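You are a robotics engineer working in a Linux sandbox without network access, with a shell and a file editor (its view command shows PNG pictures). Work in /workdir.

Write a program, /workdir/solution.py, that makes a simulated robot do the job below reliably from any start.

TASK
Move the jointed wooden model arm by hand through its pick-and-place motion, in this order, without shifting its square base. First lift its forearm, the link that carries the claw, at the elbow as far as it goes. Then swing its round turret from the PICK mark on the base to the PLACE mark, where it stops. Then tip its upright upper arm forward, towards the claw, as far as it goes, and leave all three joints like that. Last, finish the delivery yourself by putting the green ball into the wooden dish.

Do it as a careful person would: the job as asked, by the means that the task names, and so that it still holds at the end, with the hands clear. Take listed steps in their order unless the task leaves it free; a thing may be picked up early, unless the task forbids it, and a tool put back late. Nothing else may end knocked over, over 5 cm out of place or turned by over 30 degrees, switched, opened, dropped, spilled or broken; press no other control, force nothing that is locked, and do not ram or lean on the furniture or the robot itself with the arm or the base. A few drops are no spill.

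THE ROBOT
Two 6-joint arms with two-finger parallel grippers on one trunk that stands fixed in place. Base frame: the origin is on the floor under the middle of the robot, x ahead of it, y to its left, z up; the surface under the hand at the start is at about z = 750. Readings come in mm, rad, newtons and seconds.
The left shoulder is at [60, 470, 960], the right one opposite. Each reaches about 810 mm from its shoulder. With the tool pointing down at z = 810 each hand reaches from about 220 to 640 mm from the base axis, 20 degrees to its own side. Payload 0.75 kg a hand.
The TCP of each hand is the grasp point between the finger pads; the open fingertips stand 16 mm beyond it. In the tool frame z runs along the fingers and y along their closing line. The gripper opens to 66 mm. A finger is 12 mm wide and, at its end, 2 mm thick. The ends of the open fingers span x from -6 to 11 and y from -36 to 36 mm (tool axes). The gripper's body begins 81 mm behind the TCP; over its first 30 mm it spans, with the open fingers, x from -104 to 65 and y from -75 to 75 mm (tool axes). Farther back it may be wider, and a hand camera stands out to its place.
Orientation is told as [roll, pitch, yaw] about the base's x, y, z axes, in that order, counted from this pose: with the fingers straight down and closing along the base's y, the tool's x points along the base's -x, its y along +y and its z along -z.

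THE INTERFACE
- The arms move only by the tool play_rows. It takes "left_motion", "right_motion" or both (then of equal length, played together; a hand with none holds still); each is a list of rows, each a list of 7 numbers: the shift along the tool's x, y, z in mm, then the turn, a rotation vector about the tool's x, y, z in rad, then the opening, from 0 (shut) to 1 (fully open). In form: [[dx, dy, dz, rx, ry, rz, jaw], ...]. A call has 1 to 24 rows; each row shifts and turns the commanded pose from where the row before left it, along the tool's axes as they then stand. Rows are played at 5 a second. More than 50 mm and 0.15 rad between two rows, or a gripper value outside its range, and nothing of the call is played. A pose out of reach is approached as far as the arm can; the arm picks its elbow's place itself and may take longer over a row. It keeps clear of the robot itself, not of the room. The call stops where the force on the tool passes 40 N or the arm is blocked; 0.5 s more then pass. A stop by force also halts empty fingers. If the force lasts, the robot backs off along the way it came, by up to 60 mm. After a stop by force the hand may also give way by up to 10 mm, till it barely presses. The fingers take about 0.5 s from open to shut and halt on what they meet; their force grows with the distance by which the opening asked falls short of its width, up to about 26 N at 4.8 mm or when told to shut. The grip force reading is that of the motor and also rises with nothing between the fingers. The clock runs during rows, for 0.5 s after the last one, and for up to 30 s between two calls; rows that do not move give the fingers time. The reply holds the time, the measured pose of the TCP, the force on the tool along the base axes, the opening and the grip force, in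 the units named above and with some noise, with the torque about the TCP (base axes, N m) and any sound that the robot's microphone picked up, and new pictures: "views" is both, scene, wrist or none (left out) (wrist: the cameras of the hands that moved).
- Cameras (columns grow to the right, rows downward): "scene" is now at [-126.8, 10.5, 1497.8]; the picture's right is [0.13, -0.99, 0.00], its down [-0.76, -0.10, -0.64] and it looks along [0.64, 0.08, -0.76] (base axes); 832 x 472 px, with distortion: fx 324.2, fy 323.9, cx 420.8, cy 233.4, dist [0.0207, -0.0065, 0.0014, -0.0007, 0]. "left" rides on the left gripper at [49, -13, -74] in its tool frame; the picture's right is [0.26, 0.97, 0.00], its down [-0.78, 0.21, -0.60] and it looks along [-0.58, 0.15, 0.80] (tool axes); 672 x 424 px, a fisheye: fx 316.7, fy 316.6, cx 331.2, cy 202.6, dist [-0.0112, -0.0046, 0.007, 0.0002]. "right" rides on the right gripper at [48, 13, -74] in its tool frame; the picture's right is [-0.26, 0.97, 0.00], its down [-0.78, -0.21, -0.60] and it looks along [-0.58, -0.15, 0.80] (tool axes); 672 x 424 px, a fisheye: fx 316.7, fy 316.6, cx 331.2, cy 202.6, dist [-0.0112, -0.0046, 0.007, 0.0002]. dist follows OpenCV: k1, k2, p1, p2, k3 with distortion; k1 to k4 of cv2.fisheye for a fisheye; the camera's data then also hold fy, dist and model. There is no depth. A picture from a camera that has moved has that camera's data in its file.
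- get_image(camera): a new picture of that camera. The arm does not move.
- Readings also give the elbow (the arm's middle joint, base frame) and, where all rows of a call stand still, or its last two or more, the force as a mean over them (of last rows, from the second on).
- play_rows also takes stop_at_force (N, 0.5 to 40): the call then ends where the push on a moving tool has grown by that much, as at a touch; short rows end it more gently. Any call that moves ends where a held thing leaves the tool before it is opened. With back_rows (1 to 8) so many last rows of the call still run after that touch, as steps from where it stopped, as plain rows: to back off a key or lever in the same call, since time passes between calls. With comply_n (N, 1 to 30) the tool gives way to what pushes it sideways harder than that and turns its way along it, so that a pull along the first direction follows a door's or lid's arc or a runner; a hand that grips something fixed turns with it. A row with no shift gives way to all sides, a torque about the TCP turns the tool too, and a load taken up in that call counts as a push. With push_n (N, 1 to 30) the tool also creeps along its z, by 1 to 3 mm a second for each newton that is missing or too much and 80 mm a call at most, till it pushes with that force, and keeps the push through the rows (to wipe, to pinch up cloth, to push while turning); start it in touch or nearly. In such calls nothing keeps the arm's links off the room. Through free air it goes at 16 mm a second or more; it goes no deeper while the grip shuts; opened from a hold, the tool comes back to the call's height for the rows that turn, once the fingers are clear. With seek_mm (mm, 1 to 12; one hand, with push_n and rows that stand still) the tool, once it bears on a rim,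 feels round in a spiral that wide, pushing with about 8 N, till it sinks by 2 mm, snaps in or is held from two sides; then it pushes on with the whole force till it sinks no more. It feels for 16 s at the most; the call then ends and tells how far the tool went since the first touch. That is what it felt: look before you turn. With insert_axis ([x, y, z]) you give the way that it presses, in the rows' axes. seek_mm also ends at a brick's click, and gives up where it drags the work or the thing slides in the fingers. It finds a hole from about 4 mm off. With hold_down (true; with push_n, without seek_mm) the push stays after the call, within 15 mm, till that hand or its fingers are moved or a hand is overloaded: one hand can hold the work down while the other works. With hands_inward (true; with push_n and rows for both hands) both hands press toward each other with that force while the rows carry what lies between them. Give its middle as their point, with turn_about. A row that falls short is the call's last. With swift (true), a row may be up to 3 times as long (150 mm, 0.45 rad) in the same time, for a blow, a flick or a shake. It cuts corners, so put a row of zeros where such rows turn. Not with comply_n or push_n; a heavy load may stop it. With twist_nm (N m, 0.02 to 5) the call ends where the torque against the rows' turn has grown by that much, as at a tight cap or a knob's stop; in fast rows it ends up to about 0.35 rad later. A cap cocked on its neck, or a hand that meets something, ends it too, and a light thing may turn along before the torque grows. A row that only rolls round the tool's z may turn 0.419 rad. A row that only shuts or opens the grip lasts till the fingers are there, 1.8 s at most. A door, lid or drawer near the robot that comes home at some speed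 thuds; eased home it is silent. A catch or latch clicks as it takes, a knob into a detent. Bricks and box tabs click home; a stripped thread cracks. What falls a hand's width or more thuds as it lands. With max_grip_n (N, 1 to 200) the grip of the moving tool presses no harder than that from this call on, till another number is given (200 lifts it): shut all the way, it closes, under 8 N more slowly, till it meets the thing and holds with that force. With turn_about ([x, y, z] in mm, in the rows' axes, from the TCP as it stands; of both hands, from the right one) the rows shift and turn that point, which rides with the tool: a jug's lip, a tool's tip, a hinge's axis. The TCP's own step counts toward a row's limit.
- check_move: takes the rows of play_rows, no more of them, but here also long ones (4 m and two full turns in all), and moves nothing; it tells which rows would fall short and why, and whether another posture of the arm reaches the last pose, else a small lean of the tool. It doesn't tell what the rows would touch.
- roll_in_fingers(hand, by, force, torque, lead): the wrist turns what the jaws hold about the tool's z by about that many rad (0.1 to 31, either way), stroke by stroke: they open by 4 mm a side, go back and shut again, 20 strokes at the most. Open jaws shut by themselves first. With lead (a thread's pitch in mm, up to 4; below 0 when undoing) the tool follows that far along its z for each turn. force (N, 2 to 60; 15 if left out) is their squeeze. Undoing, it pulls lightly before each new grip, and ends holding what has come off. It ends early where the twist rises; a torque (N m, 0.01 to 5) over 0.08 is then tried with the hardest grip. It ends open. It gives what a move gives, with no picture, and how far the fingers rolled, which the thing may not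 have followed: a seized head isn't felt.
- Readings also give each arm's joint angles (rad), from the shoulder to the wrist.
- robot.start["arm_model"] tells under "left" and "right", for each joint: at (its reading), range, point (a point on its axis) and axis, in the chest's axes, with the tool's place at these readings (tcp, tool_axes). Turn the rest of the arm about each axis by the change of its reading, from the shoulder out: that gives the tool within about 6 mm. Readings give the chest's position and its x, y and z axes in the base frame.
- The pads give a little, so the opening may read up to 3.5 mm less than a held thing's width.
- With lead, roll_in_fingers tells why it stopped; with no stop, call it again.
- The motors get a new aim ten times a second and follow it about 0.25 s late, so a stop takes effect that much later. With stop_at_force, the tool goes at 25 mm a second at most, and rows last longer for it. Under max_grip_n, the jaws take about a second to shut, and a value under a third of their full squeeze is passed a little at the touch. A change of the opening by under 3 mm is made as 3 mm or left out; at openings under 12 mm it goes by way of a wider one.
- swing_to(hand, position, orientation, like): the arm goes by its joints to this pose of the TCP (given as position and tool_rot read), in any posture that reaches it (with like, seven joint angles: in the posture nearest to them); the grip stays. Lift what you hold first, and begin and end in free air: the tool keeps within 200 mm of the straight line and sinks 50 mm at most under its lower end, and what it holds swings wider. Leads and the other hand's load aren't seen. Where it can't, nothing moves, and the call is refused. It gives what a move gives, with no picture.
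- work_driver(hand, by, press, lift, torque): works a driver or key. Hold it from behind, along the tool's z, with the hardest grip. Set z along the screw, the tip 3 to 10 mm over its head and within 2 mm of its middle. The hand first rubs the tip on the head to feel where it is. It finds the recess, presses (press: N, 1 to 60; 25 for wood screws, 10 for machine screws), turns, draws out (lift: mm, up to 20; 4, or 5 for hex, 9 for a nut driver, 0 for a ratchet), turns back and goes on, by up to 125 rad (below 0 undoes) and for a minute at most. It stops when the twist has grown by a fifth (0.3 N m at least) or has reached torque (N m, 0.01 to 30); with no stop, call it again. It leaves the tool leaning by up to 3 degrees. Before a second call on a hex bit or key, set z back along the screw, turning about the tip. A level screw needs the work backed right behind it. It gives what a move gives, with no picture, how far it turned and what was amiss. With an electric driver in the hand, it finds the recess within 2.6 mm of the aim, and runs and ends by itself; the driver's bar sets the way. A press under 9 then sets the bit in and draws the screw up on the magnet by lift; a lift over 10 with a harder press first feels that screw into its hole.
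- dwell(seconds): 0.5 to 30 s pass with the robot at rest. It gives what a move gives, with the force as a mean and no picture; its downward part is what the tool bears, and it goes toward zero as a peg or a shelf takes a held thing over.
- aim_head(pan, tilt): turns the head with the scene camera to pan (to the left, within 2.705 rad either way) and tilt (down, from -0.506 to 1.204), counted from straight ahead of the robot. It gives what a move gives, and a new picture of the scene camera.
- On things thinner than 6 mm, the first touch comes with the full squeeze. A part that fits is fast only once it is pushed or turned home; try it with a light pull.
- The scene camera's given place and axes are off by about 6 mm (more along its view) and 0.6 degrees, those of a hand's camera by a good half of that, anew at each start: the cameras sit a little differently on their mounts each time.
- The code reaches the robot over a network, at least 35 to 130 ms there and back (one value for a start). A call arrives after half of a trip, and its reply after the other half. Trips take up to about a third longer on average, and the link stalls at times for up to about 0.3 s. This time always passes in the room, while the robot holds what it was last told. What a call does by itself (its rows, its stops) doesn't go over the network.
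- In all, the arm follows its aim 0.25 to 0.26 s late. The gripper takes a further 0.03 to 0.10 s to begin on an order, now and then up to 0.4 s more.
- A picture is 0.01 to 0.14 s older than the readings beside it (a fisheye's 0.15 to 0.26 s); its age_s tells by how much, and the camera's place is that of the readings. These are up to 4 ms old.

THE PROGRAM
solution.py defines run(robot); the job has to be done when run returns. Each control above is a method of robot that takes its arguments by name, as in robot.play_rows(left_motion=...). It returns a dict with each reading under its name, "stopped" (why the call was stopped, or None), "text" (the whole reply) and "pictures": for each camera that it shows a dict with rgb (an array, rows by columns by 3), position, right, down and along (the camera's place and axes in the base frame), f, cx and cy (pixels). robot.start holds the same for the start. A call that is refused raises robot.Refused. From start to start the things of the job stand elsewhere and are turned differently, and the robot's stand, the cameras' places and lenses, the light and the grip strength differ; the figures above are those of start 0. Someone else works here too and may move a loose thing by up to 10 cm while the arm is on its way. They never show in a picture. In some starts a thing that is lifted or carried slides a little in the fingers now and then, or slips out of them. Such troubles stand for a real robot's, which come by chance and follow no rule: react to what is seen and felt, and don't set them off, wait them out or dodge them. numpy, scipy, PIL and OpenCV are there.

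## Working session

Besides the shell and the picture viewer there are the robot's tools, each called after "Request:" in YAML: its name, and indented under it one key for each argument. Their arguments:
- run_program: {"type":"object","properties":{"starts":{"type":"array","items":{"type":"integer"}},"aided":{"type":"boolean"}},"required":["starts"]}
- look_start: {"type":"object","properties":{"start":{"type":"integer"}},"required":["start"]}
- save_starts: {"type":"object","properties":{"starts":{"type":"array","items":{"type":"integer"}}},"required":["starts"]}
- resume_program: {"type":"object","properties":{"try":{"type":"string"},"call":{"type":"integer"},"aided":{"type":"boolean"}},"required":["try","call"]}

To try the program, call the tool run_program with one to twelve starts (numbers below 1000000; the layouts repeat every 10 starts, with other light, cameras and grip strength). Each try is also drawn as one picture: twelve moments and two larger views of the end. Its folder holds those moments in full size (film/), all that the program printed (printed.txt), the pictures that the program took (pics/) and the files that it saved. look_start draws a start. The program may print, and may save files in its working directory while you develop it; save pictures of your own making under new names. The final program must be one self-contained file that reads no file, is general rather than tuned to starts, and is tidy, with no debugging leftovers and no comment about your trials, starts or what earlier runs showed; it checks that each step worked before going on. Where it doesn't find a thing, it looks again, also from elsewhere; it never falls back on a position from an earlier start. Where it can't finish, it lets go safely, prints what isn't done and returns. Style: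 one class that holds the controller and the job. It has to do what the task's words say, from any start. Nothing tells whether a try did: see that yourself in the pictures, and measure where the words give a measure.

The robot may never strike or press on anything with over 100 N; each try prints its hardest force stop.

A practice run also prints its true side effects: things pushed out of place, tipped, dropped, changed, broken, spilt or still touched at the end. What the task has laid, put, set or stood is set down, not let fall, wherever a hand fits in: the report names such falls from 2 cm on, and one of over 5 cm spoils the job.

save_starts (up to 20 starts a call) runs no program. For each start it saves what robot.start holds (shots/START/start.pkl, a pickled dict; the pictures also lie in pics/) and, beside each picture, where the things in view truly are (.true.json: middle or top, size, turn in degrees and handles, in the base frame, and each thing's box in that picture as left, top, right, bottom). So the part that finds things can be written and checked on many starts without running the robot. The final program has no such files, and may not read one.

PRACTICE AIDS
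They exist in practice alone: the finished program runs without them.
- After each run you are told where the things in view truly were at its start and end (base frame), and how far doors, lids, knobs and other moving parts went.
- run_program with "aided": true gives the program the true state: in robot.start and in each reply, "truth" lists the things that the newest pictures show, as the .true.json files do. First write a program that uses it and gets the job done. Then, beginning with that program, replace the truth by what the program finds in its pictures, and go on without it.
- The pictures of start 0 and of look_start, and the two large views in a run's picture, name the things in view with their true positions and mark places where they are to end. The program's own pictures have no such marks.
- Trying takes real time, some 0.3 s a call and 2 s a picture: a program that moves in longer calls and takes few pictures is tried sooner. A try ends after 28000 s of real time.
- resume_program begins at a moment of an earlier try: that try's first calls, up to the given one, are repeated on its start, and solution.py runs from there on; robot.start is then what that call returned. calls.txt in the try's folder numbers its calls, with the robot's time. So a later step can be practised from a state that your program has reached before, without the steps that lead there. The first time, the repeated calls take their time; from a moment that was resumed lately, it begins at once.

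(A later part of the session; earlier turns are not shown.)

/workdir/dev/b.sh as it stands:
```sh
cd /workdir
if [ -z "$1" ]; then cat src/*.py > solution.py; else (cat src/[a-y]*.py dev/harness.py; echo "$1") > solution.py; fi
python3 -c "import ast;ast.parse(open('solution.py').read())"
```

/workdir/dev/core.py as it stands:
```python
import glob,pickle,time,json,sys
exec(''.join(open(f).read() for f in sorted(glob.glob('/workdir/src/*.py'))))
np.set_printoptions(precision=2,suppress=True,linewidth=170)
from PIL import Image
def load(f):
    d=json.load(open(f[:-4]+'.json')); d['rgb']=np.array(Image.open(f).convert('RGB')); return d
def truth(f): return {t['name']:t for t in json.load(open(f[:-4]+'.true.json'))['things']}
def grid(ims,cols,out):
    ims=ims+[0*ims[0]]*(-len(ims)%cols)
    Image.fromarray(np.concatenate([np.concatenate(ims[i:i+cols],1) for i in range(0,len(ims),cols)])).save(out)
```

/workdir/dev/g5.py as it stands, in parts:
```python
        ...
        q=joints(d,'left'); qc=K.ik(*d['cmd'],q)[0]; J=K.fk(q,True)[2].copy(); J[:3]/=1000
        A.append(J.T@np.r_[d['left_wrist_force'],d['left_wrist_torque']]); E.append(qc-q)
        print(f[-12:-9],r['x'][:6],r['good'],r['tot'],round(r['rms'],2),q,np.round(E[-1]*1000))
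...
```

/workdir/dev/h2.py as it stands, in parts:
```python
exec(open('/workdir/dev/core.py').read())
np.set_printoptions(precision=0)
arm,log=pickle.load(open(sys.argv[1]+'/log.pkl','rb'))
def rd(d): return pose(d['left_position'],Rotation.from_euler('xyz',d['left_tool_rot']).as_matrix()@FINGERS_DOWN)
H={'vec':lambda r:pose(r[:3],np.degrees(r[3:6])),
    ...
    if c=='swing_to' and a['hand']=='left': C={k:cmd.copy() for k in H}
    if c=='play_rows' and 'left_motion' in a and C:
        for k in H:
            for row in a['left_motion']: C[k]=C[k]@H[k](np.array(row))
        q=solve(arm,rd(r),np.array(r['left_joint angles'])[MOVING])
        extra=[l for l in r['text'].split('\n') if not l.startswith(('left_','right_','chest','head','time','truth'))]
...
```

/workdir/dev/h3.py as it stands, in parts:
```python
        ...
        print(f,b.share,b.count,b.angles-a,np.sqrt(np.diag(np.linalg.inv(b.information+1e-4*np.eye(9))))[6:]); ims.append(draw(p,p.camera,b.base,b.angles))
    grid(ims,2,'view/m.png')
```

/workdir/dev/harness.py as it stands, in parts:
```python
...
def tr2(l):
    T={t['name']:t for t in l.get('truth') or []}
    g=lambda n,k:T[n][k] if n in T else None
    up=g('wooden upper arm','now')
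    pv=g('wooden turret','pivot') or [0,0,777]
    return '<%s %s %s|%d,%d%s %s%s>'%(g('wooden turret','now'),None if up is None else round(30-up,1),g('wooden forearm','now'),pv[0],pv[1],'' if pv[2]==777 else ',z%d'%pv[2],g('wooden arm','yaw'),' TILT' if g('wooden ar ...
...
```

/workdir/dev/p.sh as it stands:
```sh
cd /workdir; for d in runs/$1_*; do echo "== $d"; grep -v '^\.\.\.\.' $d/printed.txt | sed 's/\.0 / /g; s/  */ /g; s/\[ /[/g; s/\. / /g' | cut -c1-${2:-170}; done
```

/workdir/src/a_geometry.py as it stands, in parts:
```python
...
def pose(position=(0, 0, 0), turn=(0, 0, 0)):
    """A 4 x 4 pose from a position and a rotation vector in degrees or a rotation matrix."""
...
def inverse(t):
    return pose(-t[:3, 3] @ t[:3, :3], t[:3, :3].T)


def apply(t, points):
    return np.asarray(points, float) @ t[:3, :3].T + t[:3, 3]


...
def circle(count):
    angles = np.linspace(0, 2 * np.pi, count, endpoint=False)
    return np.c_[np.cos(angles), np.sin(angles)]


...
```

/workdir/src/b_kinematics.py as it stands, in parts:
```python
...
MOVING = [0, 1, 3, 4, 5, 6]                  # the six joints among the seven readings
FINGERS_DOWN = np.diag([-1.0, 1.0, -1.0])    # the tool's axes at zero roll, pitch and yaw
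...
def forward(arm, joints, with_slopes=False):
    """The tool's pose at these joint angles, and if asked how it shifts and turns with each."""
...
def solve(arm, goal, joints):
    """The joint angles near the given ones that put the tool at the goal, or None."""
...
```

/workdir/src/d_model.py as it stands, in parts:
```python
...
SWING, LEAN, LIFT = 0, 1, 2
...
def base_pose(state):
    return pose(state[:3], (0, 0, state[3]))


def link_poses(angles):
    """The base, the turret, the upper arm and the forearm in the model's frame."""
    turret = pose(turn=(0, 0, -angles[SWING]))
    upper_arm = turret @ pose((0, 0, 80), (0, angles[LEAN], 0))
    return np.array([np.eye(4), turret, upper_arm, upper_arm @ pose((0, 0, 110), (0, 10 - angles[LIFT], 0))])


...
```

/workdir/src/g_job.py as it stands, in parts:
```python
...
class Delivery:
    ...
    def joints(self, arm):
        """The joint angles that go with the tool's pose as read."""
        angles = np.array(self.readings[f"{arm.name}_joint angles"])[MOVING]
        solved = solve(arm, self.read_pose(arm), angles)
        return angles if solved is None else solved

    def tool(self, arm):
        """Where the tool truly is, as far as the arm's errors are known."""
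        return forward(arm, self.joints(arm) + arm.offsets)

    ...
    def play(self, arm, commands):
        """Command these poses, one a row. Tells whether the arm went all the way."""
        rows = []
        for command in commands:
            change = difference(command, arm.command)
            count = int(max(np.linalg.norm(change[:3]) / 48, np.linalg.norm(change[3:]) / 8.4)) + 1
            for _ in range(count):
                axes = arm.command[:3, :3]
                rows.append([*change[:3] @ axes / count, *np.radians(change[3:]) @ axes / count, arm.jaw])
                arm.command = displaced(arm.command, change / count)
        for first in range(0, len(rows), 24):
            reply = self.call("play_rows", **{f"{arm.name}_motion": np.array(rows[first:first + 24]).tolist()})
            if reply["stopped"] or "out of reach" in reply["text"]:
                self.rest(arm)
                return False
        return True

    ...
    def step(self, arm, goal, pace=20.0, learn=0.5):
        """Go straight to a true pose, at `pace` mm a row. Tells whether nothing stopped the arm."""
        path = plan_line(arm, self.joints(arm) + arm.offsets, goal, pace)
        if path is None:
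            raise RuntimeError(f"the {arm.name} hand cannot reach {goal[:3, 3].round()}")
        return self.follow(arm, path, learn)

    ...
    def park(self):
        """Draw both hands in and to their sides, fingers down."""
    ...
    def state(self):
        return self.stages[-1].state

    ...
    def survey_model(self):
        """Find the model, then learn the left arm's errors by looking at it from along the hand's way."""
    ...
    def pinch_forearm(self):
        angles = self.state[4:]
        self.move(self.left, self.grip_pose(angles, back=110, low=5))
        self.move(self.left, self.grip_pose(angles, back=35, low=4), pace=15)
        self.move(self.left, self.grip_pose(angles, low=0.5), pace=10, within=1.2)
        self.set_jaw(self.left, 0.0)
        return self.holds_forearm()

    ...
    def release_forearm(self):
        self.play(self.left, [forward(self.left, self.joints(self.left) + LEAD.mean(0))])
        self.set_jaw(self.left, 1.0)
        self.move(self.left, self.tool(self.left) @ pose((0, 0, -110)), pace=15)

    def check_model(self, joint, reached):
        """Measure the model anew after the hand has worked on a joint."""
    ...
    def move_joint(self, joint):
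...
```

```bash
cd /workdir && sh dev/p.sh 014
```

```text
== runs/014_start1
offsets [-0.3 0 -0.3 1.1 0.5 1.3] [3.8 -1.5 -3.8 -0.2 0 -0.2] [1.2 -1.5 -3.4] t 54.2
pinch True [-0.6 -0.5 -1.6 0.6 0.1 0 ] 14.4 <0.1 5 20.9|590,110 -90.0> t 66.8
 [-1 -0.6 -0.6 2 -0.2 -0.2] [-3 -43 -7 14 1 29] 14.4 <0.3 5 23.6|590,110 -90.0> 
 [-0.5 -0.7 0 1.7 0.1 -0.1] [-5 -48 0 4 3 35] 14.4 <0.2 5 29.9|590,110 -90.0> 
 [-0.3 -0.4 0.5 1.3 -0.3 -0.2] [-5 -48 -6 8 2 18] 14.4 <0.1 5 36.3|590,110 -90.0> 
 [-0.3 -0.7 0.3 1.5 0 0.1] [-8 -53 5 -2 3 35] 14.4 <0.1 5 42.3|590,110 -90.0> 
 [0 -0.6 0.6 1.2 -0.1 -0 ] [-8 -50 2 3 -3 26] 14.4 <-0 5 48.6|590,110 -90.0> 
 [-0.4 -0.3 0.8 1.3 0.1 -0.1] [-8 -47 -2 2 -6 28] 14.4 <0.1 5 50.0|590,110 -90.0> 
 [-0.4 -0.8 -0.2 2.2 -0 -0.2] [-8 -50 0 5 -10 40] 14.4 <0.1 5 50.0|590,110 -90.0> 
 [-0.1 -0.2 0.3 2.7 -0.1 -0 ] [-8 -50 1 3 -9 51] 14.4 <0 5 50.0|590,110 -90.0> 
led 2 <0 5 50.0|590,110 -90.0>
released <0.3 5.1 50.0|590,110 -90.0>
obs 10 True [589.6 109.1 749.8 -90.1 0.3 5.2 49.8] [-0 5.2 49.7]
obs 11 True [589.5 109.2 749.5 -90 -0.2 5 49.3] [-2 4.3 47 ]
pinch True [-0.3 -0.4 1 0 -0.4 0.2] 14 <0.3 5.1 49.9|590,110 -90.0> t 121.2
 [-0.2 -0.4 0.7 0.9 0.1 -0.4] [-3 -47 6 -9 -4 18] 14 <7.3 5.1 49.9|590,110 -90.0> 
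 [-0.5 0.2 0.6 0.9 -0.3 -0.1] [-3 -45 4 -5 0 15] 14 <15.6 5.1 49.9|590,110 -90.0> 
 [0.2 0.4 0.5 0.7 -0.4 -0 ] [-2 -45 4 -1 3 14] 14 <23.4 5.1 49.9|590,110 -90.0> 
 [0.6 0.2 0.5 0.8 -0.4 0.1] [-1 -43 8 -9 -3 21] 14 <31.1 5.1 50.0|590,110 -90.0> 
 [-0.2 0 0.2 0.9 -0.6 -0 ] [-2 -40 8 -14 -12 22] 14 <39.4 5.2 49.9|590,110 -90.0> 
 [-0.3 0.2 0 0.7 -0.6 -0 ] [0 -38 5 -2 -13 20] 14 <47.5 5.3 49.9|590,110 -90.0> 
 [-0.3 -0.2 -0.1 0.6 -0.9 -0.1] [0 -40 6 -1 -6 20] 14 <55.4 5.4 49.9|590,110 -90.0> 
 [-0 -0.4 0.1 0.6 -0.7 0 ] [-2 -4 -10 0 -15 17] 14 <63.1 5.4 50.0|590,110 -90.0> 
 [0.2 -0.2 0.2 0.2 -0.8 0.1] [-3 -5 -8 -1 -14 18] 14 <71.2 5.4 50.0|590,110 -90.0> 
 [-0.3 0 0.2 0.2 -0.7 -0.2] [-2 -4 -6 8 -12 12] 14 <79.5 5.4 50.0|590,110 -90.0> 
 [-0.1 -0.3 0.4 0.1 -0.7 0 ] [-2 -3 -4 5 -11 14] 14 <87.1 5.4 50.0|590,110 -90.0> 
 [-0.1 -0.2 0.3 0.1 -0.8 0 ] [-3 -3 -5 5 -12 16] 14 <89.2 5.5 50.0|590,110 -90.0> 
 [-0.7 -0.9 0.3 -0.1 -0.7 0.1] [-5 -2 -9 -1 -12 18] 14 <90 5.4 50.0|589,110 -90.0> 
 [-0.8 -1.5 0.4 -0.2 -0.6 -0.1] [-5 -5 -3 1 -9 15] 14 <90 5.4 50.0|589,110 -91.0> 
 [-1.7 -1.5 -0.6 -0.2 -2.5 -0.3] [-5 -7 -5 3 2 49] 14 <90 5.4 50.0|589,110 -91.0> 
led 0 <90 5.4 50.0|589,110 -91.0>
released <90 5.3 50.0|589,110 -91.0>
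obs 12 True [588 110.2 749.6 -90.5 90 5.2 49.9] [90.5 5.3 50 ]
obs 13 True [587.7 109.5 749.2 -90.5 90.1 5.1 49.7] [88.4 4.3 47.4]
pinch True [0.1 -0.3 -0.2 -0.2 -0.2 0.1] 14 <89.9 5.4 49.4|589,110 -91.0> t 188.6
 [0.5 -0.4 0.4 0.2 -0.3 0.3] [2 -44 6 2 -7 7] 14 <90 5.8 49.5|589,110 -91.0> 
 [0.9 -0.2 1 -0.1 -0 -0.1] [5 -47 14 8 -5 -7] 14 <90 10.2 49.7|588,110 -91.0> 
 [0.2 0.2 1 0 -0.2 -0.1] [6 -42 15 12 -6 -4] 13.7 <90 15.1 49.7|587,109 -91.0> 
 [0.5 0.6 1.4 -0.2 0 0.1] [6 -4 7 3 -6 -4] 14 <90 19.8 49.6|587,109 -91.0> 
 [-0.5 -0.1 -0.2 -0.1 -0.5 0.3] [6 -1 7 1 -8 12] 14 <89.7 25.1 49.5|587,109 -91.0> 
 [0.6 -0.3 0.8 -0.2 -0.1 -0 ] [7 -2 14 5 -5 -2] 14 <89.7 29.4 49.4|587,109 -91.0> 
 [1.2 0.1 1.4 -0.2 -0.2 0.1] [8 0 14 5 -4 -2] 13.7 <89.8 30 48.8|587,109 -91.0> 
 [0.7 0.1 1.3 -0.3 -0.5 0.2] [7 0 11 -2 -2 6] 13.7 <89.9 30 48.6|587,109 -91.0> 
 [1.4 0.3 1.7 0.2 -1.3 0.3] [8 -39 11 2 -5 21] 14 <90 30 49.3|587,109 -91.0> 
 [1.1 0.5 1.2 -0.1 -2 0.4] [8 3 8 -3 -10 38] 14 <90 30 49.5|587,109 -92.0> 
led 1 <90 30 49.5|587,109 -92.0>
released <90 30 49.6|587,109 -92.0>
obs 14 True [585.8 109.1 749.3 -91.5 91.4 29.6 50.1] [92.2 29.3 50.3]
obs 15 True [585.4 108.5 748.7 -91.5 89.5 30.5 49.8] [88.4 33.6 50.8]

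== runs/014_start6
offsets [-0.9 -0.1 -0.5 2.6 1.8 -2.3] [-1.5 -0.8 -1.5 -0.4 0.2 -0.2] [-3.3 -2 -1.6] t 52.8
pinch True [0.7 -0.1 -1.1 0.2 -0 -0.2] 14 <-0 5 21.3|490,210 -90.0> t 62.6
 [0.4 -0.5 -1.7 2.4 -0 0.1] [5 -38 -12 4 1 44] 14 <0.2 5 21.6|490,210 -90.0> 
 [-0 -0.7 -1.2 1.7 0 -0.1] [-7 -43 -15 5 1 31] 14 <0.5 5 28.1|490,210 -90.0> 
 [-0.4 -0.4 -0.1 1.1 0 -0 ] [-9 -43 -1 9 4 23] 14 <0.8 5 34.9|490,210 -90.0> 
 [-0.6 -0.8 -0.6 1.5 -0.3 -0.4] [-9 -43 -2 2 3 21] 14 <0.7 5 40.7|490,210 -90.0> 
 [-0.3 -0.2 0 1 -0.1 -0 ] [-10 -41 -1 11 4 20] 13.8 <0.4 5 47.3|490,210 -90.0> 
 [-0.3 -0.8 -0.4 1.4 0 -0.1] [-10 -42 0 -9 3 27] 13.8 <0.4 5 49.9|490,210 -90.0> 
 [-0.2 -1.5 -1.4 2.1 0.1 -0.3] [-10 -44 0 -7 0 38] 14 <0.4 5 50.0|490,210 -90.0> 
 [0.1 1.5 0.5 2.3 -0.3 0.1] [-7 -39 -5 13 -4 39] 14 <0 5 50.0|490,210,z778 -90 TILT> 
led 2 <0 5 50.0|490,210,z778 -90 TILT>
released <0.2 5.3 50.0|490,210 -90.0>
obs 10 True [487.9 210 750.6 -90.2 0.5 5.5 50 ] [0.8 5.3 50 ]
obs 11 True [487.7 209.6 750.1 -90 -0 5.4 49.5] [-1.8 4.5 47.5]
pinch True [0.1 -0.1 -1.1 0.2 -0.1 -0.3] 13.6 <0.2 5.3 49.2|490,210 -90.0> t 115.7
 [0.6 0.3 -1 1 -0 -0 ] [-5 -45 0 -7 1 17] 13.6 <2.9 5.2 49.7|490,210 -90.0> 
 [0.5 0.5 -0.2 0.5 -0.1 -0 ] [-1 -45 -1 -4 1 9] 13.6 <10.8 5 50.0|489,209 -90.0> 
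 [-0 -0.2 -0.1 0.4 -0 -0 ] [-1 -47 3 -9 -2 11] 13.6 <18.7 5 50.0|489,209 -91.0> 
 [-0.2 -0.9 -0.2 0.5 -0.2 -0 ] [-3 -49 6 -9 -5 14] 13.6 <26.6 5 50.0|489,209 -91.0> 
 [-0.7 -0.3 0.4 0.2 -0.3 -0.3] [-5 -47 4 0 -8 5] 13.6 <34.4 5 50.0|488,208 -91.0> 
 [-0.9 -0.5 0.3 0.2 -0.4 -0.2] [-9 -44 0 -1 -7 8] 13.6 <42.1 5 50.0|487,209 -92.0> 
 [-0.2 -0 0.9 0 -0.3 -0.2] [-8 -37 0 3 -8 6] 13.6 <49.4 5 50.0|487,210,z778 -92.0> 
 [-1.4 -0.4 -0.2 0.2 -0.4 -0.2] [-11 0 -21 0 -7 12] 13.6 <56.9 5 50.0|486,210 -93.0> 
 [-0.4 -0.9 0.4 0 -0.4 -0.3] [-10 -2 -14 8 -3 6] 13.6 <64.8 5 50.0|486,210 -93.0> 
 [-1.2 -1.3 -0 0.2 -0.4 -0.3] [-13 2 -15 6 -9 10] 13.6 <72.8 5 50.0|486,210 -93.0> 
 [-1.3 -1 0.4 0.1 -0.4 -0.4] [-11 3 -16 6 -6 7] 13.6 <81.3 5 50.0|486,211 -93.0> 
 [-0.8 -1.1 0.6 -0.4 -0.4 -0.5] [-11 -1 -8 5 6 10] 13.6 <87.3 5 50.0|486,211 -93.0> 
 [-1.4 -1.5 0.2 -0.1 -0.4 -0.2] [-14 4 -14 2 -3 12] 13.6 <89 5 50.0|486,211 -93.0> 
 [-1.2 -1.3 0.2 -0.3 -0.5 -0.4] [-13 1 -11 3 2 13] 13.6 <89.8 5 50.0|486,211 -93.0> 
 [-0.4 -0 1.6 -0.2 -1.7 -0.2] [-9 -40 -11 5 -2 29] 13.6 <88.9 5 50.0|485,212,z778 -94 TILT> 
led 0 <88.9 5 50.0|485,212,z778 -94 TILT>
released <88.9 5.9 50.0|485,213 -94.0>
obs 12 True [482.4 213.5 750.2 -93.3 89 5.8 50 ] [89.6 6 50.2]
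obs 13 True [482.1 212.2 749.5 -93.3 89 5.6 49.8] [88 5.3 48.2]
pinch True [1.5 -0.2 0.4 0.2 0.2 0 ] 14 <88.8 5.6 50.0|485,213 -94.0> t 179.7
 [-0.3 0.5 0.6 -0 -0.2 -0.2] [8 -1 7 11 -5 -2] 14 <89.1 9.8 50.0|483,212 -94.0> 
 [0.1 0.1 0 0.1 -0.7 0.1] [8 -39 6 -1 3 7] 14 <88.9 14.2 49.0|483,212 -94.0> 
 [0.8 0.1 0.8 -0.1 -0.4 -0 ] [10 -2 8 -1 -4 0] 14 <88.9 18.5 49.0|482,212 -94.0> 
 [0.8 0.1 0.8 -0.2 -0.4 0 ] [10 1 12 4 -3 2] 14 <88.7 23.4 48.9|482,212 -94.0> 
 [-0.1 0.7 0.2 0.1 -0.5 0.2] [-2 6 6 -4 -8 5] 14 <88.9 28.6 48.9|482,212 -94.0> 
 [-0.2 0.9 0 -0 -0.5 0.2] [10 4 6 2 -6 8] 14 <88.9 29.8 48.9|482,212 -94.0> 
 [0.9 0.1 1.6 -0.1 -0.1 0.3] [8 7 5 -2 -6 -4] 14 <88.7 30 48.9|482,212 -94.0> 
 [0.6 0.1 0.5 -0.2 -1.8 0.3] [8 3 4 -8 -6 35] 14 <88.6 30 48.9|482,212 -94.0> 
 [0.9 0.3 3.3 -0.2 -1.5 0.2] [9 -30 -12 -5 -5 20] 14 <88.8 29.3 50.0|481,212 -94.0> 
led 1 <88.8 29.3 50.0|481,212 -94.0>
released <88.8 29.2 50.0|481,212 -94.0>
obs 14 True [478.4 213.1 749.5 -93.8 90.1 28.5 50.1] [90.9 28.3 50.3]
obs 15 True [478.2 212.3 748.8 -93.7 88.3 29.6 50.1] [87.8 32.4 51.4]
```

```bash
cd /workdir && cat > dev/h4.py <<'E'
exec(open('/workdir/dev/core.py').read())
def rd(d): return pose(d['left_position'],Rotation.from_euler('xyz',d['left_tool_rot']).as_matrix()@FINGERS_DOWN)
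import matplotlib; matplotlib.use('Agg'); import matplotlib.pyplot as plt
fig,ax=plt.subplots(2,3,figsize=(15,8))
for run in ('014_start1','014_start6'):
  arm,log=pickle.load(open(f'runs/{run}/log.pkl','rb')); A=[];B=[]
  for i,(c,a,r,cmd) in enumerate(log):
    if i>11 and (c=='dwell' or c=='play_rows' and len(a['left_motion'])<10):
        q=solve(arm,rd(r),np.array(r['left_joint angles'])[MOVING]); T,J=forward(arm,q,True)
        lag=solve(arm,cmd,q)-q; tau=J[:3].T@r['left_wrist_force']/1000+np.radians(J[3:]).T@r['left_wrist_torque']
        A.append(lag*1000);B.append(tau)
  A=np.array(A);B=np.array(B)
  for j in range(6): print(run,j,np.polyfit(A[:,j],B[:,j]*1000,1),np.corrcoef(A[:,j],B[:,j])[0,1].round(2)); ax.flat[j].plot(A[:,j],B[:,j],'.')
plt.tight_layout(); plt.savefig('view/m.png',dpi=70)
E
python3 dev/h4.py
```

```text
Traceback (most recent call last):
  File "/workdir/dev/h4.py", line 3, in <module>
    import matplotlib; matplotlib.use('Agg'); import matplotlib.pyplot as plt
    ^^^^^^^^^^^^^^^^^
ModuleNotFoundError: No module named 'matplotlib'
```

```bash
cd /workdir && cat > dev/plot.py <<'E'
def plots(panels,cols,out,W=440,H=300):
    ims=[]
    for title,series in panels:
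        im=np.full((H,W,3),255,np.uint8); X=np.concatenate([np.asarray(s[0],float) for s in series]); Y=np.concatenate([np.asarray(s[1],float) for s in series])
        x0,x1,y0,y1=X.min(),X.max()+1e-9,Y.min(),Y.max()+1e-9
        f=lambda x,y:(int(45+(x-x0)/(x1-x0)*(W-55)),int(H-22-(y-y0)/(y1-y0)*(H-44)))
        for t in np.linspace(0,1,5):
            x=x0+t*(x1-x0); y=y0+t*(y1-y0); cv2.line(im,f(x,y0),f(x,y1),(225,)*3); cv2.line(im,f(x0,y),f(x1,y),(225,)*3)
            cv2.putText(im,'%.3g'%x,(f(x,y0)[0]-18,H-6),0,.38,(0,0,0)); cv2.putText(im,'%.3g'%y,(2,f(x0,y)[1]+4),0,.38,(0,0,0))
        for k,s in enumerate(series):
            c=[(220,0,0),(0,0,220),(0,150,0),(200,130,0),(150,0,180),(0,160,160)][k%6]; P=[f(x,y) for x,y in zip(s[0],s[1])]
            for p in P: cv2.circle(im,p,2,c,-1)
            if len(s)>2: cv2.polylines(im,[np.array(P)],False,c)
        cv2.putText(im,title,(60,14),0,.45,(0,0,0)); ims.append(im)
    grid(ims,cols,out)
E
echo "exec(open('/workdir/dev/plot.py').read())" >> dev/core.py
python3 - <<'E'
s=open('/workdir/dev/h4.py').read()
s=s.replace("import matplotlib; matplotlib.use('Agg'); import matplotlib.pyplot as plt\nfig,ax=plt.subplots(2,3,figsize=(15,8))","P=[(f'q{j}',[]) for j in range(6)]").replace("ax.flat[j].plot(A[:,j],B[:,j],'.')","P[j][1].append((A[:,j],B[:,j]))").replace("plt.tight_layout(); plt.savefig('view/m.png',dpi=70)","plots(P,3,'view/m.png')")
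open('/workdir/dev/h4.py','w').write(s)
E
python3 dev/h4.py
```

```text
014_start1 0 [-460.08  816.37] -0.72
014_start1 1 [ -132.37 -3316.99] -0.89
014_start1 2 [-179.1  -707.48] -0.77
014_start1 3 [  24.92 -193.48] 0.17
014_start1 4 [  92.02 1242.46] 0.22
014_start1 5 [ -8.89 -47.1 ] -0.74
014_start6 0 [-244.39  462.19] -0.7
014_start6 1 [ -149.47 -2096.42] -0.94
014_start6 2 [-207.42 -882.07] -0.86
014_start6 3 [ -44.41 -393.89] -0.23
014_start6 4 [ 12.11 672.51] 0.03
014_start6 5 [-12.73   7.13] -0.85
```

View /workdir/view/m.png

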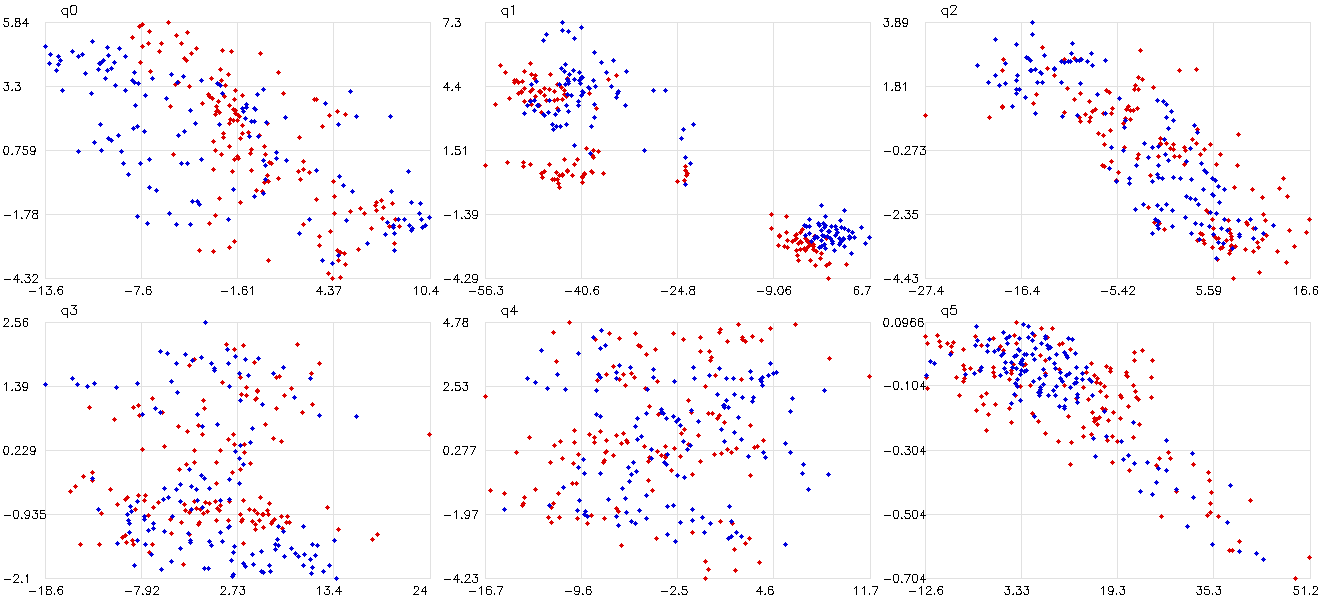

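```bash
cd /workdir && cat > dev/x1.py <<'E'
class X(Dev):
    def probe(s,name,vec,roll,amounts):
        L=s.left; T0=s.tool(L); R=(base_pose(s.state)@link_poses(s.state[4:])[1])[:3,:3]; print(name)
        for a in amounts:
            g=pose(R@np.array(vec)*a)@T0@pose(turn=(0,0,-roll*a)); s.step(L,g,learn=0.0); q=s.joints(L)
            print('  ',a,(s.tool(L)[:3,3]-T0[:3,3])@R,np.round((solve(L,L.command,q)-q)*1000).astype(int),tr2(s.readings))
    def again(s):
        s.release_forearm(); s.check_model(LIFT,s.state[4:]); s.pinch_forearm()
    def run(s):
        s.park(); s.survey_model(); s.move_joint(LIFT); s.pinch_forearm()
        s.probe('down',(0,0,-1),0,[1,2,3,4,5,6,7]); s.again()
        s.probe('up',(0,0,1),0,[2,4,6,8,10,12,14,16]); s.again()
        s.probe('back',(-1,0,0),0,[1,2,3,4,6,8]); s.again()
        s.probe('fore',(1,0,0),0,[1,2,3,4,6,8]); s.again()
        s.probe('tang',(0,-1,0),0,[1,2,3,4,6]); 
        s.probe('roll',(0,0,0),1,[1,2,3,4,5,6,0,-1,-2,-3,-4]); s.release_forearm()
def run(robot): X(robot).run()
E
sh dev/b.sh "$(cat dev/x1.py)"
```

```text
(no output)
```

Request:
run_program:
  starts: [6]
  aided: true

```text
start 6: the program ran to its end; ended at 289 s after 189 calls; force stops 0; side effects: none; picture: runs/015_start6/film.png
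truly, at the start (base frame, mm): wooden forearm middle [493.0, 96.0, 946.0], turned to 21.9 degrees (shut 0.0, open 50.0); wooden turret middle [490.0, 213.0, 791.0], turned to 0.0 degrees (shut 0.0, open 90.0); wooden upper arm middle [490.0, 205.0, 884.0], turned to 25.0 degrees (shut 0.0, open 25.0); green ball middle [453.0, 35.0, 766.0], turned 103.0 degrees; wooden dish top [332.0, -77.0, 754.0], turned -70.0 degrees; blue claw tab middle [475.0, 52.0, 952.0], turned to -6.0 degrees (shut -6.0, open 16.0); upper wing nut middle [473.0, 200.0, 939.0], turned to -0.0 degrees (shut 0.0, open -180.0); lamp shade middle [476.0, -204.0, 1127.0], turned to -0.0 degrees (shut 0.0, open -35.0); lower wing nut middle [467.0, 210.0, 830.0], turned to 0.0 degrees (shut 0.0, open -180.0); wooden dish middle [332.0, -77.0, 765.0], turned -70.0 degrees; green ball seat middle [450.0, -30.0, 752.0], turned -90.0 degrees; lamp arm middle [643.0, -109.0, 1189.0], turned to -0.0 degrees (shut 0.0, open 30.0); wooden arm middle [490.0, 210.0, 762.0], turned -90.0 degrees; yellow ball middle [550.0, -30.0, 770.0], turned -90.0 degrees; yellow ball seat middle [550.0, -30.0, 752.0], turned -70.0 degrees; kitchen scale tare button middle [499.0, 438.0, 769.0], slid to -0.0 (shut 0.0, open 2.0)
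truly, at the end (base frame, mm): wooden forearm middle [479.0, 103.0, 983.0], turned to 44.7 degrees (shut 0.0, open 50.0); wooden turret middle [491.0, 213.0, 791.0], turned to 9.0 degrees (shut 0.0, open 90.0); wooden upper arm middle [490.0, 203.0, 884.0], turned to 23.4 degrees (shut 0.0, open 25.0); green ball middle [453.0, 35.0, 766.0], turned 103.0 degrees; wooden dish top [332.0, -77.0, 754.0], turned -70.0 degrees; blue claw tab middle [457.0, 67.0, 1004.0], turned to -6.0 degrees (shut -6.0, open 16.0); upper wing nut middle [472.0, 199.0, 939.0], turned to -0.0 degrees (shut 0.0, open -180.0); lower wing nut middle [467.0, 213.0, 830.0], turned to -0.0 degrees (shut 0.0, open -180.0); wooden arm middle [490.0, 210.0, 762.0], turned -88.0 degrees; lamp shade middle [476.0, -204.0, 1127.0], turned to -0.0 degrees (shut 0.0, open -35.0); green ball seat middle [450.0, -30.0, 752.0], turned -90.0 degrees; wooden dish middle [332.0, -77.0, 765.0], turned -70.0 degrees; yellow ball middle [550.0, -30.0, 770.0], turned -90.0 degrees; pencil middle [610.0, 370.0, 754.0], turned -10.0 degrees; lamp arm middle [643.0, -109.0, 1189.0], turned to -0.0 degrees (shut 0.0, open 30.0); marker pen middle [610.0, -150.0, 759.0], turned -20.0 degrees
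truly, parts that move: wooden forearm turns from 0 (shut) to 50 (open) degrees: 21.9 at the start, 20.6 to 50 on the way, 44.7 at the end; wooden turret turns from 0 (shut) to 90 (open) degrees: 0 at the start, 0 to 9 on the way, 9 at the end; wooden upper arm turns from 0 (shut) to 25 (open) degrees: 25 at the start, 23.2 to 25 on the way, 23.4 at the end; blue claw tab turns from -6 (shut) to 16 (open) degrees: -6 at the start, -6 to -6 on the way, -6 at the end; upper wing nut turns from 0 (shut) to -180 (open) degrees: -0 at the start, -0 to -0 on the way, -0 at the end; lamp shade turns from 0 (shut) to -35 (open) degrees: -0 at the start, -0 to -0 on the way, -0 at the end; lower wing nut turns from 0 (shut) to -180 (open) degrees: 0 at the start, 0 to 0 on the way, -0 at the end; lamp arm turns from 0 (shut) to 30 (open) degrees: -0 at the start, -0 to -0 on the way, -0 at the end
9  0. ] [-11 -41   8   5  -6  -6] <2.4 5.0 47.8|491,209 -89.0>
   6 [-1.3 -2.8  0.8] [-14 -39   8   5  -5  -1] <3.0 5.0 47.8|491,209 -89.0>
   8 [-1.9 -3.4  0.9] [-16 -40   9   7  -5  -5] <3.8 5.0 47.8|491,209 -89.0>
released <3.9 5.3 47.8|491,209 -89.0>
obs 16 True [487.3 209.6 749.3 -89.1   3.    5.5  47.3] [ 4.5  5.1 47.6]
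obs 17 True [487.6 209.3 748.8 -89.    3.6   5.4  47.3] [ 2.7  4.4 45.7]
pinch True [ 0.4 -1.3 -1.3  0.3 -0.1 -0.2] 13.6 <4.0 5.6 46.7|491,209 -89.0> t 232.6
fore
   1 [ 0. -0. -0.] [  3  -4 -13   1  -4  -4] <3.9 5.6 46.7|491,209 -89.0>
   2 [ 0.3  0.6 -0.2] [  4  -5 -12  -2  -2   2] <3.6 5.8 46.7|491,209 -89.0>
   3 [ 0.5  0.9 -0.4] [  5  -5 -10 -11   5  14] <3.4 5.9 46.7|491,209 -89.0>
   4 [ 0.6  1.  -0.5] [  6  -4 -13 -18   5  13] <3.3 6.0 46.7|491,209 -89.0>
   6 [ 1.7  1.6 -1.3] [  9  -5 -15 -14   4  13] <3.0 6.3 46.7|491,209 -89.0>
   8 [ 2.2  1.8 -1.4] [ 11  -2 -19 -12   5  10] <3.0 6.4 46.8|491,209 -89.0>
released <3.0 6.5 46.8|491,208 -89.0>
obs 18 True [486.9 208.8 749.1 -88.7   2.6   6.8  46.7] [ 3.1  6.5 46.7]
obs 19 True [487.2 208.6 748.4 -88.5   2.7   6.7  46.5] [ 1.3  5.5 44.3]
pinch True [ 1.1  0.6 -0.3 -0.  -0.   0.3] 13.6 <2.8 6.5 46.2|491,208 -89.0> t 272.3
tang
   1 [ 0.1 -0.6  0.1] [  6 -41  12   0  -6   2] <3.1 6.5 46.2|491,208 -89.0>
   2 [ 0.4 -1.6 -0. ] [  6 -42  12   2  -3   5] <3.9 6.5 46.2|491,208 -89.0>
   3 [ 0.6 -3.  -0.1] [  4 -42  12   1   1   7] <4.7 6.5 46.2|491,208 -89.0>
   4 [ 0.3 -4.7 -0.2] [  5 -36   6   2   0   6] <6.1 6.6 46.2|491,208 -89.0>
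   6 [ 0.1 -6.7  0.3] [  4 -34   7  -2  -9   8] <7.3 6.5 46.2|491,208 -89.0>
roll
   1 [ 0.  -0.2 -0. ] [  3 -33   7  -3  -7  18] <7.5 6.5 46.2|491,208 -89.0>
   2 [-0.2 -0.4  0.1] [  3 -33   6  -2  -5  26] <7.6 6.4 46.2|491,208 -89.0>
   3 [-0.1 -0.2  0.2] [  2 -33 -16  -4   6  38] <7.6 6.4 46.3|491,208 -89.0>
   4 [-0.5 -0.   0.4] [  2 -33 -15  -8   7  45] <7.4 6.5 46.6|491,208 -89.0>
   5 [-0.4  1.1  1.6] [  3 -33 -10  -9   6  45] <7.0 6.6 47.8|491,208 -89.0>
   6 [-0.3  0.1  1.9] [  7 -30   6   5   8  46] <7.4 6.8 48.0|491,208 -89.0>
   0 [0.3 0.2 0.7] [  6  -1 -17   4   2 -22] <7.5 6.8 47.3|491,208 -89.0>
   -1 [ 0.9  0.6 -0. ] [  4  -7  -8  -6  -6 -19] <7.2 6.8 46.8|491,208 -89.0>
   -2 [ 1.6 -1.4 -1.7] [ -4 -40   4   3   1 -20] <8.4 6.8 45.4|491,208 -89.0>
   -3 [ 0.4 -0.9 -0.8] [ -5 -40 -15  -9  -6 -25] <7.5 6.8 45.2|490,209 -89.0>
   -4 [ 0.  -1.5 -2.2] [ -5 -40   5  -7  -5 -37] <8.7 6.6 44.8|490,210 -88.0>
released <9.0 6.6 44.7|490,210 -88.0>
```

```bash
cd /workdir && sh dev/p.sh 015 | grep -v "^obs" | head -48
```

```text
== runs/015_start6
offsets [-0.9 -0.1 -0.4 2.5 1.8 -2.3] [-1.6 -0.8 -1.5 -0.4 0.2 -0.2] [-3.3 -2 -1.6] t 52.4
pinch True [-0.2 1.3 -1.7 0.5 -0.2 0.1] 13.8 <0 5 20.6|490,210 -90.0> t 64.7
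led 2 <0.7 5 50.0|491,209 -90.0>
released <0.7 5.3 50.0|491,209 -90.0>
pinch True [0.6 -1.2 -1.7 0.3 -0 -0.2] 13.6 <0.6 5.6 49.1|491,209 -90.0> t 114.1
down
 1 [-0 0.1 -0 ] [-4 -6 -11 -12 -5 5] <0.5 5.6 49.1|491,209 -90.0>
 2 [0.1 -0.2 -0.3] [-4 -4 4 -7 -4 6] <0.6 5.6 49.0|491,209 -90.0>
 3 [0.1 -0.1 -0.4] [-3 -3 2 5 -3 9] <0.7 5.6 48.9|491,209 -90.0>
 4 [0 -0 -0.3] [-3 -1 -16 2 -1 13] <0.6 5.6 48.9|491,209 -90.0>
 5 [0 0.2 -0.3] [-3 1 -14 -1 -3 15] <0.5 5.6 48.9|491,209 -90.0>
 6 [0 0.2 -0.3] [-2 0 5 -2 -1 9] <0.4 5.6 48.9|491,209 -90.0>
 7 [0.1 0.1 -0.5] [4 1 5 8 10 12] <0.5 5.6 48.8|491,209 -90.0>
released <0.6 5.6 48.7|491,209 -90.0>
pinch True [1.7 -0.8 -0.8 0.5 -0.2 -0.2] 13.6 <0.5 5.6 48.0|491,209 -90.0> t 152.7
up
 2 [0.4 0 -0.4] [-1 -42 -3 -2 -3 0] <0.4 5.6 47.7|491,209 -90.0>
 4 [0.5 0 -0.4] [-1 -47 -6 -13 -11 -4] <0.4 5.6 47.7|491,209 -89.0>
 6 [0.4 0.1 -0.2] [-1 -51 -7 -11 -9 -10] <0.4 5.6 47.7|491,209 -89.0>
 8 [0.2 0.1 -0.1] [-1 -54 -8 3 -7 -17] <0.4 5.6 47.7|491,209 -89.0>
 10 [-0.2 0.2 0.2] [-1 -58 -8 1 -4 -19] <0.4 5.6 47.7|491,209 -89.0>
 12 [-0.3 0.1 0.2] [-1 -60 -7 -6 3 -15] <0.5 5.5 47.8|491,209 -89.0>
 14 [-0.2 0.1 0.2] [-1 -62 -10 -15 -3 -20] <0.5 5.5 47.8|491,209 -89.0>
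 16 [-0.1 0.1 0.4] [0 -66 -10 -13 -9 -25] <0.5 5.5 47.8|491,209 -89.0>
released <0.9 5.2 47.8|491,209 -90.0>
pinch True [-0 0.7 0.4 -0.4 0.1 0.2] 13.6 <0.9 5.2 48.0|491,209 -90.0> t 193.7
back
 1 [0.2 -0.9 -0.1] [-7 -39 5 -1 4 2] <1.4 5.2 47.8|491,209 -90.0>
 2 [-0.2 -1.5 -0.2] [-8 -38 2 9 2 -4] <1.8 5.1 47.8|491,209 -90.0>
 3 [-0.6 -1.6 0.2] [-10 -37 -15 2 -6 -6] <1.9 5 47.8|491,209 -89.0>
 4 [-0.4 -1.9 0 ] [-11 -41 8 5 -6 -6] <2.4 5 47.8|491,209 -89.0>
 6 [-1.3 -2.8 0.8] [-14 -39 8 5 -5 -1] <3 5 47.8|491,209 -89.0>
 8 [-1.9 -3.4 0.9] [-16 -40 9 7 -5 -5] <3.8 5 47.8|491,209 -89.0>
released <3.9 5.3 47.8|491,209 -89.0>
pinch True [0.4 -1.3 -1.3 0.3 -0.1 -0.2] 13.6 <4 5.6 46.7|491,209 -89.0> t 232.6
fore
 1 [0 -0 -0.] [3 -4 -13 1 -4 -4] <3.9 5.6 46.7|491,209 -89.0>
 2 [0.3 0.6 -0.2] [4 -5 -12 -2 -2 2] <3.6 5.8 46.7|491,209 -89.0>
 3 [0.5 0.9 -0.4] [5 -5 -10 -11 5 14] <3.4 5.9 46.7|491,209 -89.0>
 4 [0.6 1 -0.5] [6 -4 -13 -18 5 13] <3.3 6 46.7|491,209 -89.0>
 6 [1.7 1.6 -1.3] [9 -5 -15 -14 4 13] <3 6.3 46.7|491,209 -89.0>
 8 [2.2 1.8 -1.4] [11 -2 -19 -12 5 10] <3 6.4 46.8|491,209 -89.0>
released <3 6.5 46.8|491,208 -89.0>
pinch True [1.1 0.6 -0.3 -0 -0 0.3] 13.6 <2.8 6.5 46.2|491,208 -89.0> t 272.3
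tang
 1 [0.1 -0.6 0.1] [6 -41 12 0 -6 2] <3.1 6.5 46.2|491,208 -89.0>
 2 [0.4 -1.6 -0 ] [6 -42 12 2 -3 5] <3.9 6.5 46.2|491,208 -89.0>
```

```bash
cd /workdir && cat > dev/h5.py <<'E'
exec(open('/workdir/dev/core.py').read())
def rd(d): return pose(d['left_position'],Rotation.from_euler('xyz',d['left_tool_rot']).as_matrix()@FINGERS_DOWN)
D=[]
for k,run in enumerate(('014_start1','013_start1','014_start6','015_start6')):
  arm,log=pickle.load(open(f'runs/{run}/log.pkl','rb')); last=None
  for i,(c,a,r,cmd) in enumerate(log):
    if 'left_position' not in r: continue
    q=solve(arm,rd(r),np.array(r['left_joint angles'])[MOVING]); T=forward(arm,q)
    if i>11 and c=='play_rows' and 'left_motion' in a and r['left_finger_gap']>60 and len(a['left_motion'])<24 and not (k==1 and i>146):
        prev=cmd@inverse(pose(a['left_motion'][-1][:3],np.degrees(a['left_motion'][-1][3:6])))
        qc=solve(arm,cmd,q); dq=qc-solve(arm,prev,q); w=apply(T,(0,0,-200)); el=np.array(r['left_elbow'])
        if np.abs(dq).max()>1e-4: D.append((k//2,q,(qc-q)*1000,dq,q-last,np.hypot(*(w-arm.points[1])[:2]),np.hypot(*(w-el)[:2]),T))
    last=q
P=[]
for j in range(6):
    S=[]
    for k in (0,1):
      for sg in (-1,1):
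        d=[d for d in D if d[0]==k and d[3][j]*sg>1e-3 and d[4][j]*sg>2e-3]
        x=[(e[5] if j<2 else e[6] if j==2 else e[1][j]) for e in d]; y=[e[2][j] for e in d]; S.append((x,y))
        c=np.polyfit(x,y,1); print(j,k,sg,len(d),np.round(np.mean(y),1),np.round(np.std(y),1),np.round(c,3).tolist(),np.std(y-np.polyval(c,x)).round(1))
    P.append((f'q{j}',S))
plots(P,3,'view/m.png')
E
python3 dev/h5.py
```

```text
Traceback (most recent call last):
  File "/workdir/dev/h5.py", line 5, in <module>
    arm,log=pickle.load(open(f'runs/{run}/log.pkl','rb')); last=None
                        ~~~~^^^^^^^^^^^^^^^^^^^^^^^^^^^^
FileNotFoundError: [Errno 2] No such file or directory: 'runs/015_start6/log.pkl'
```

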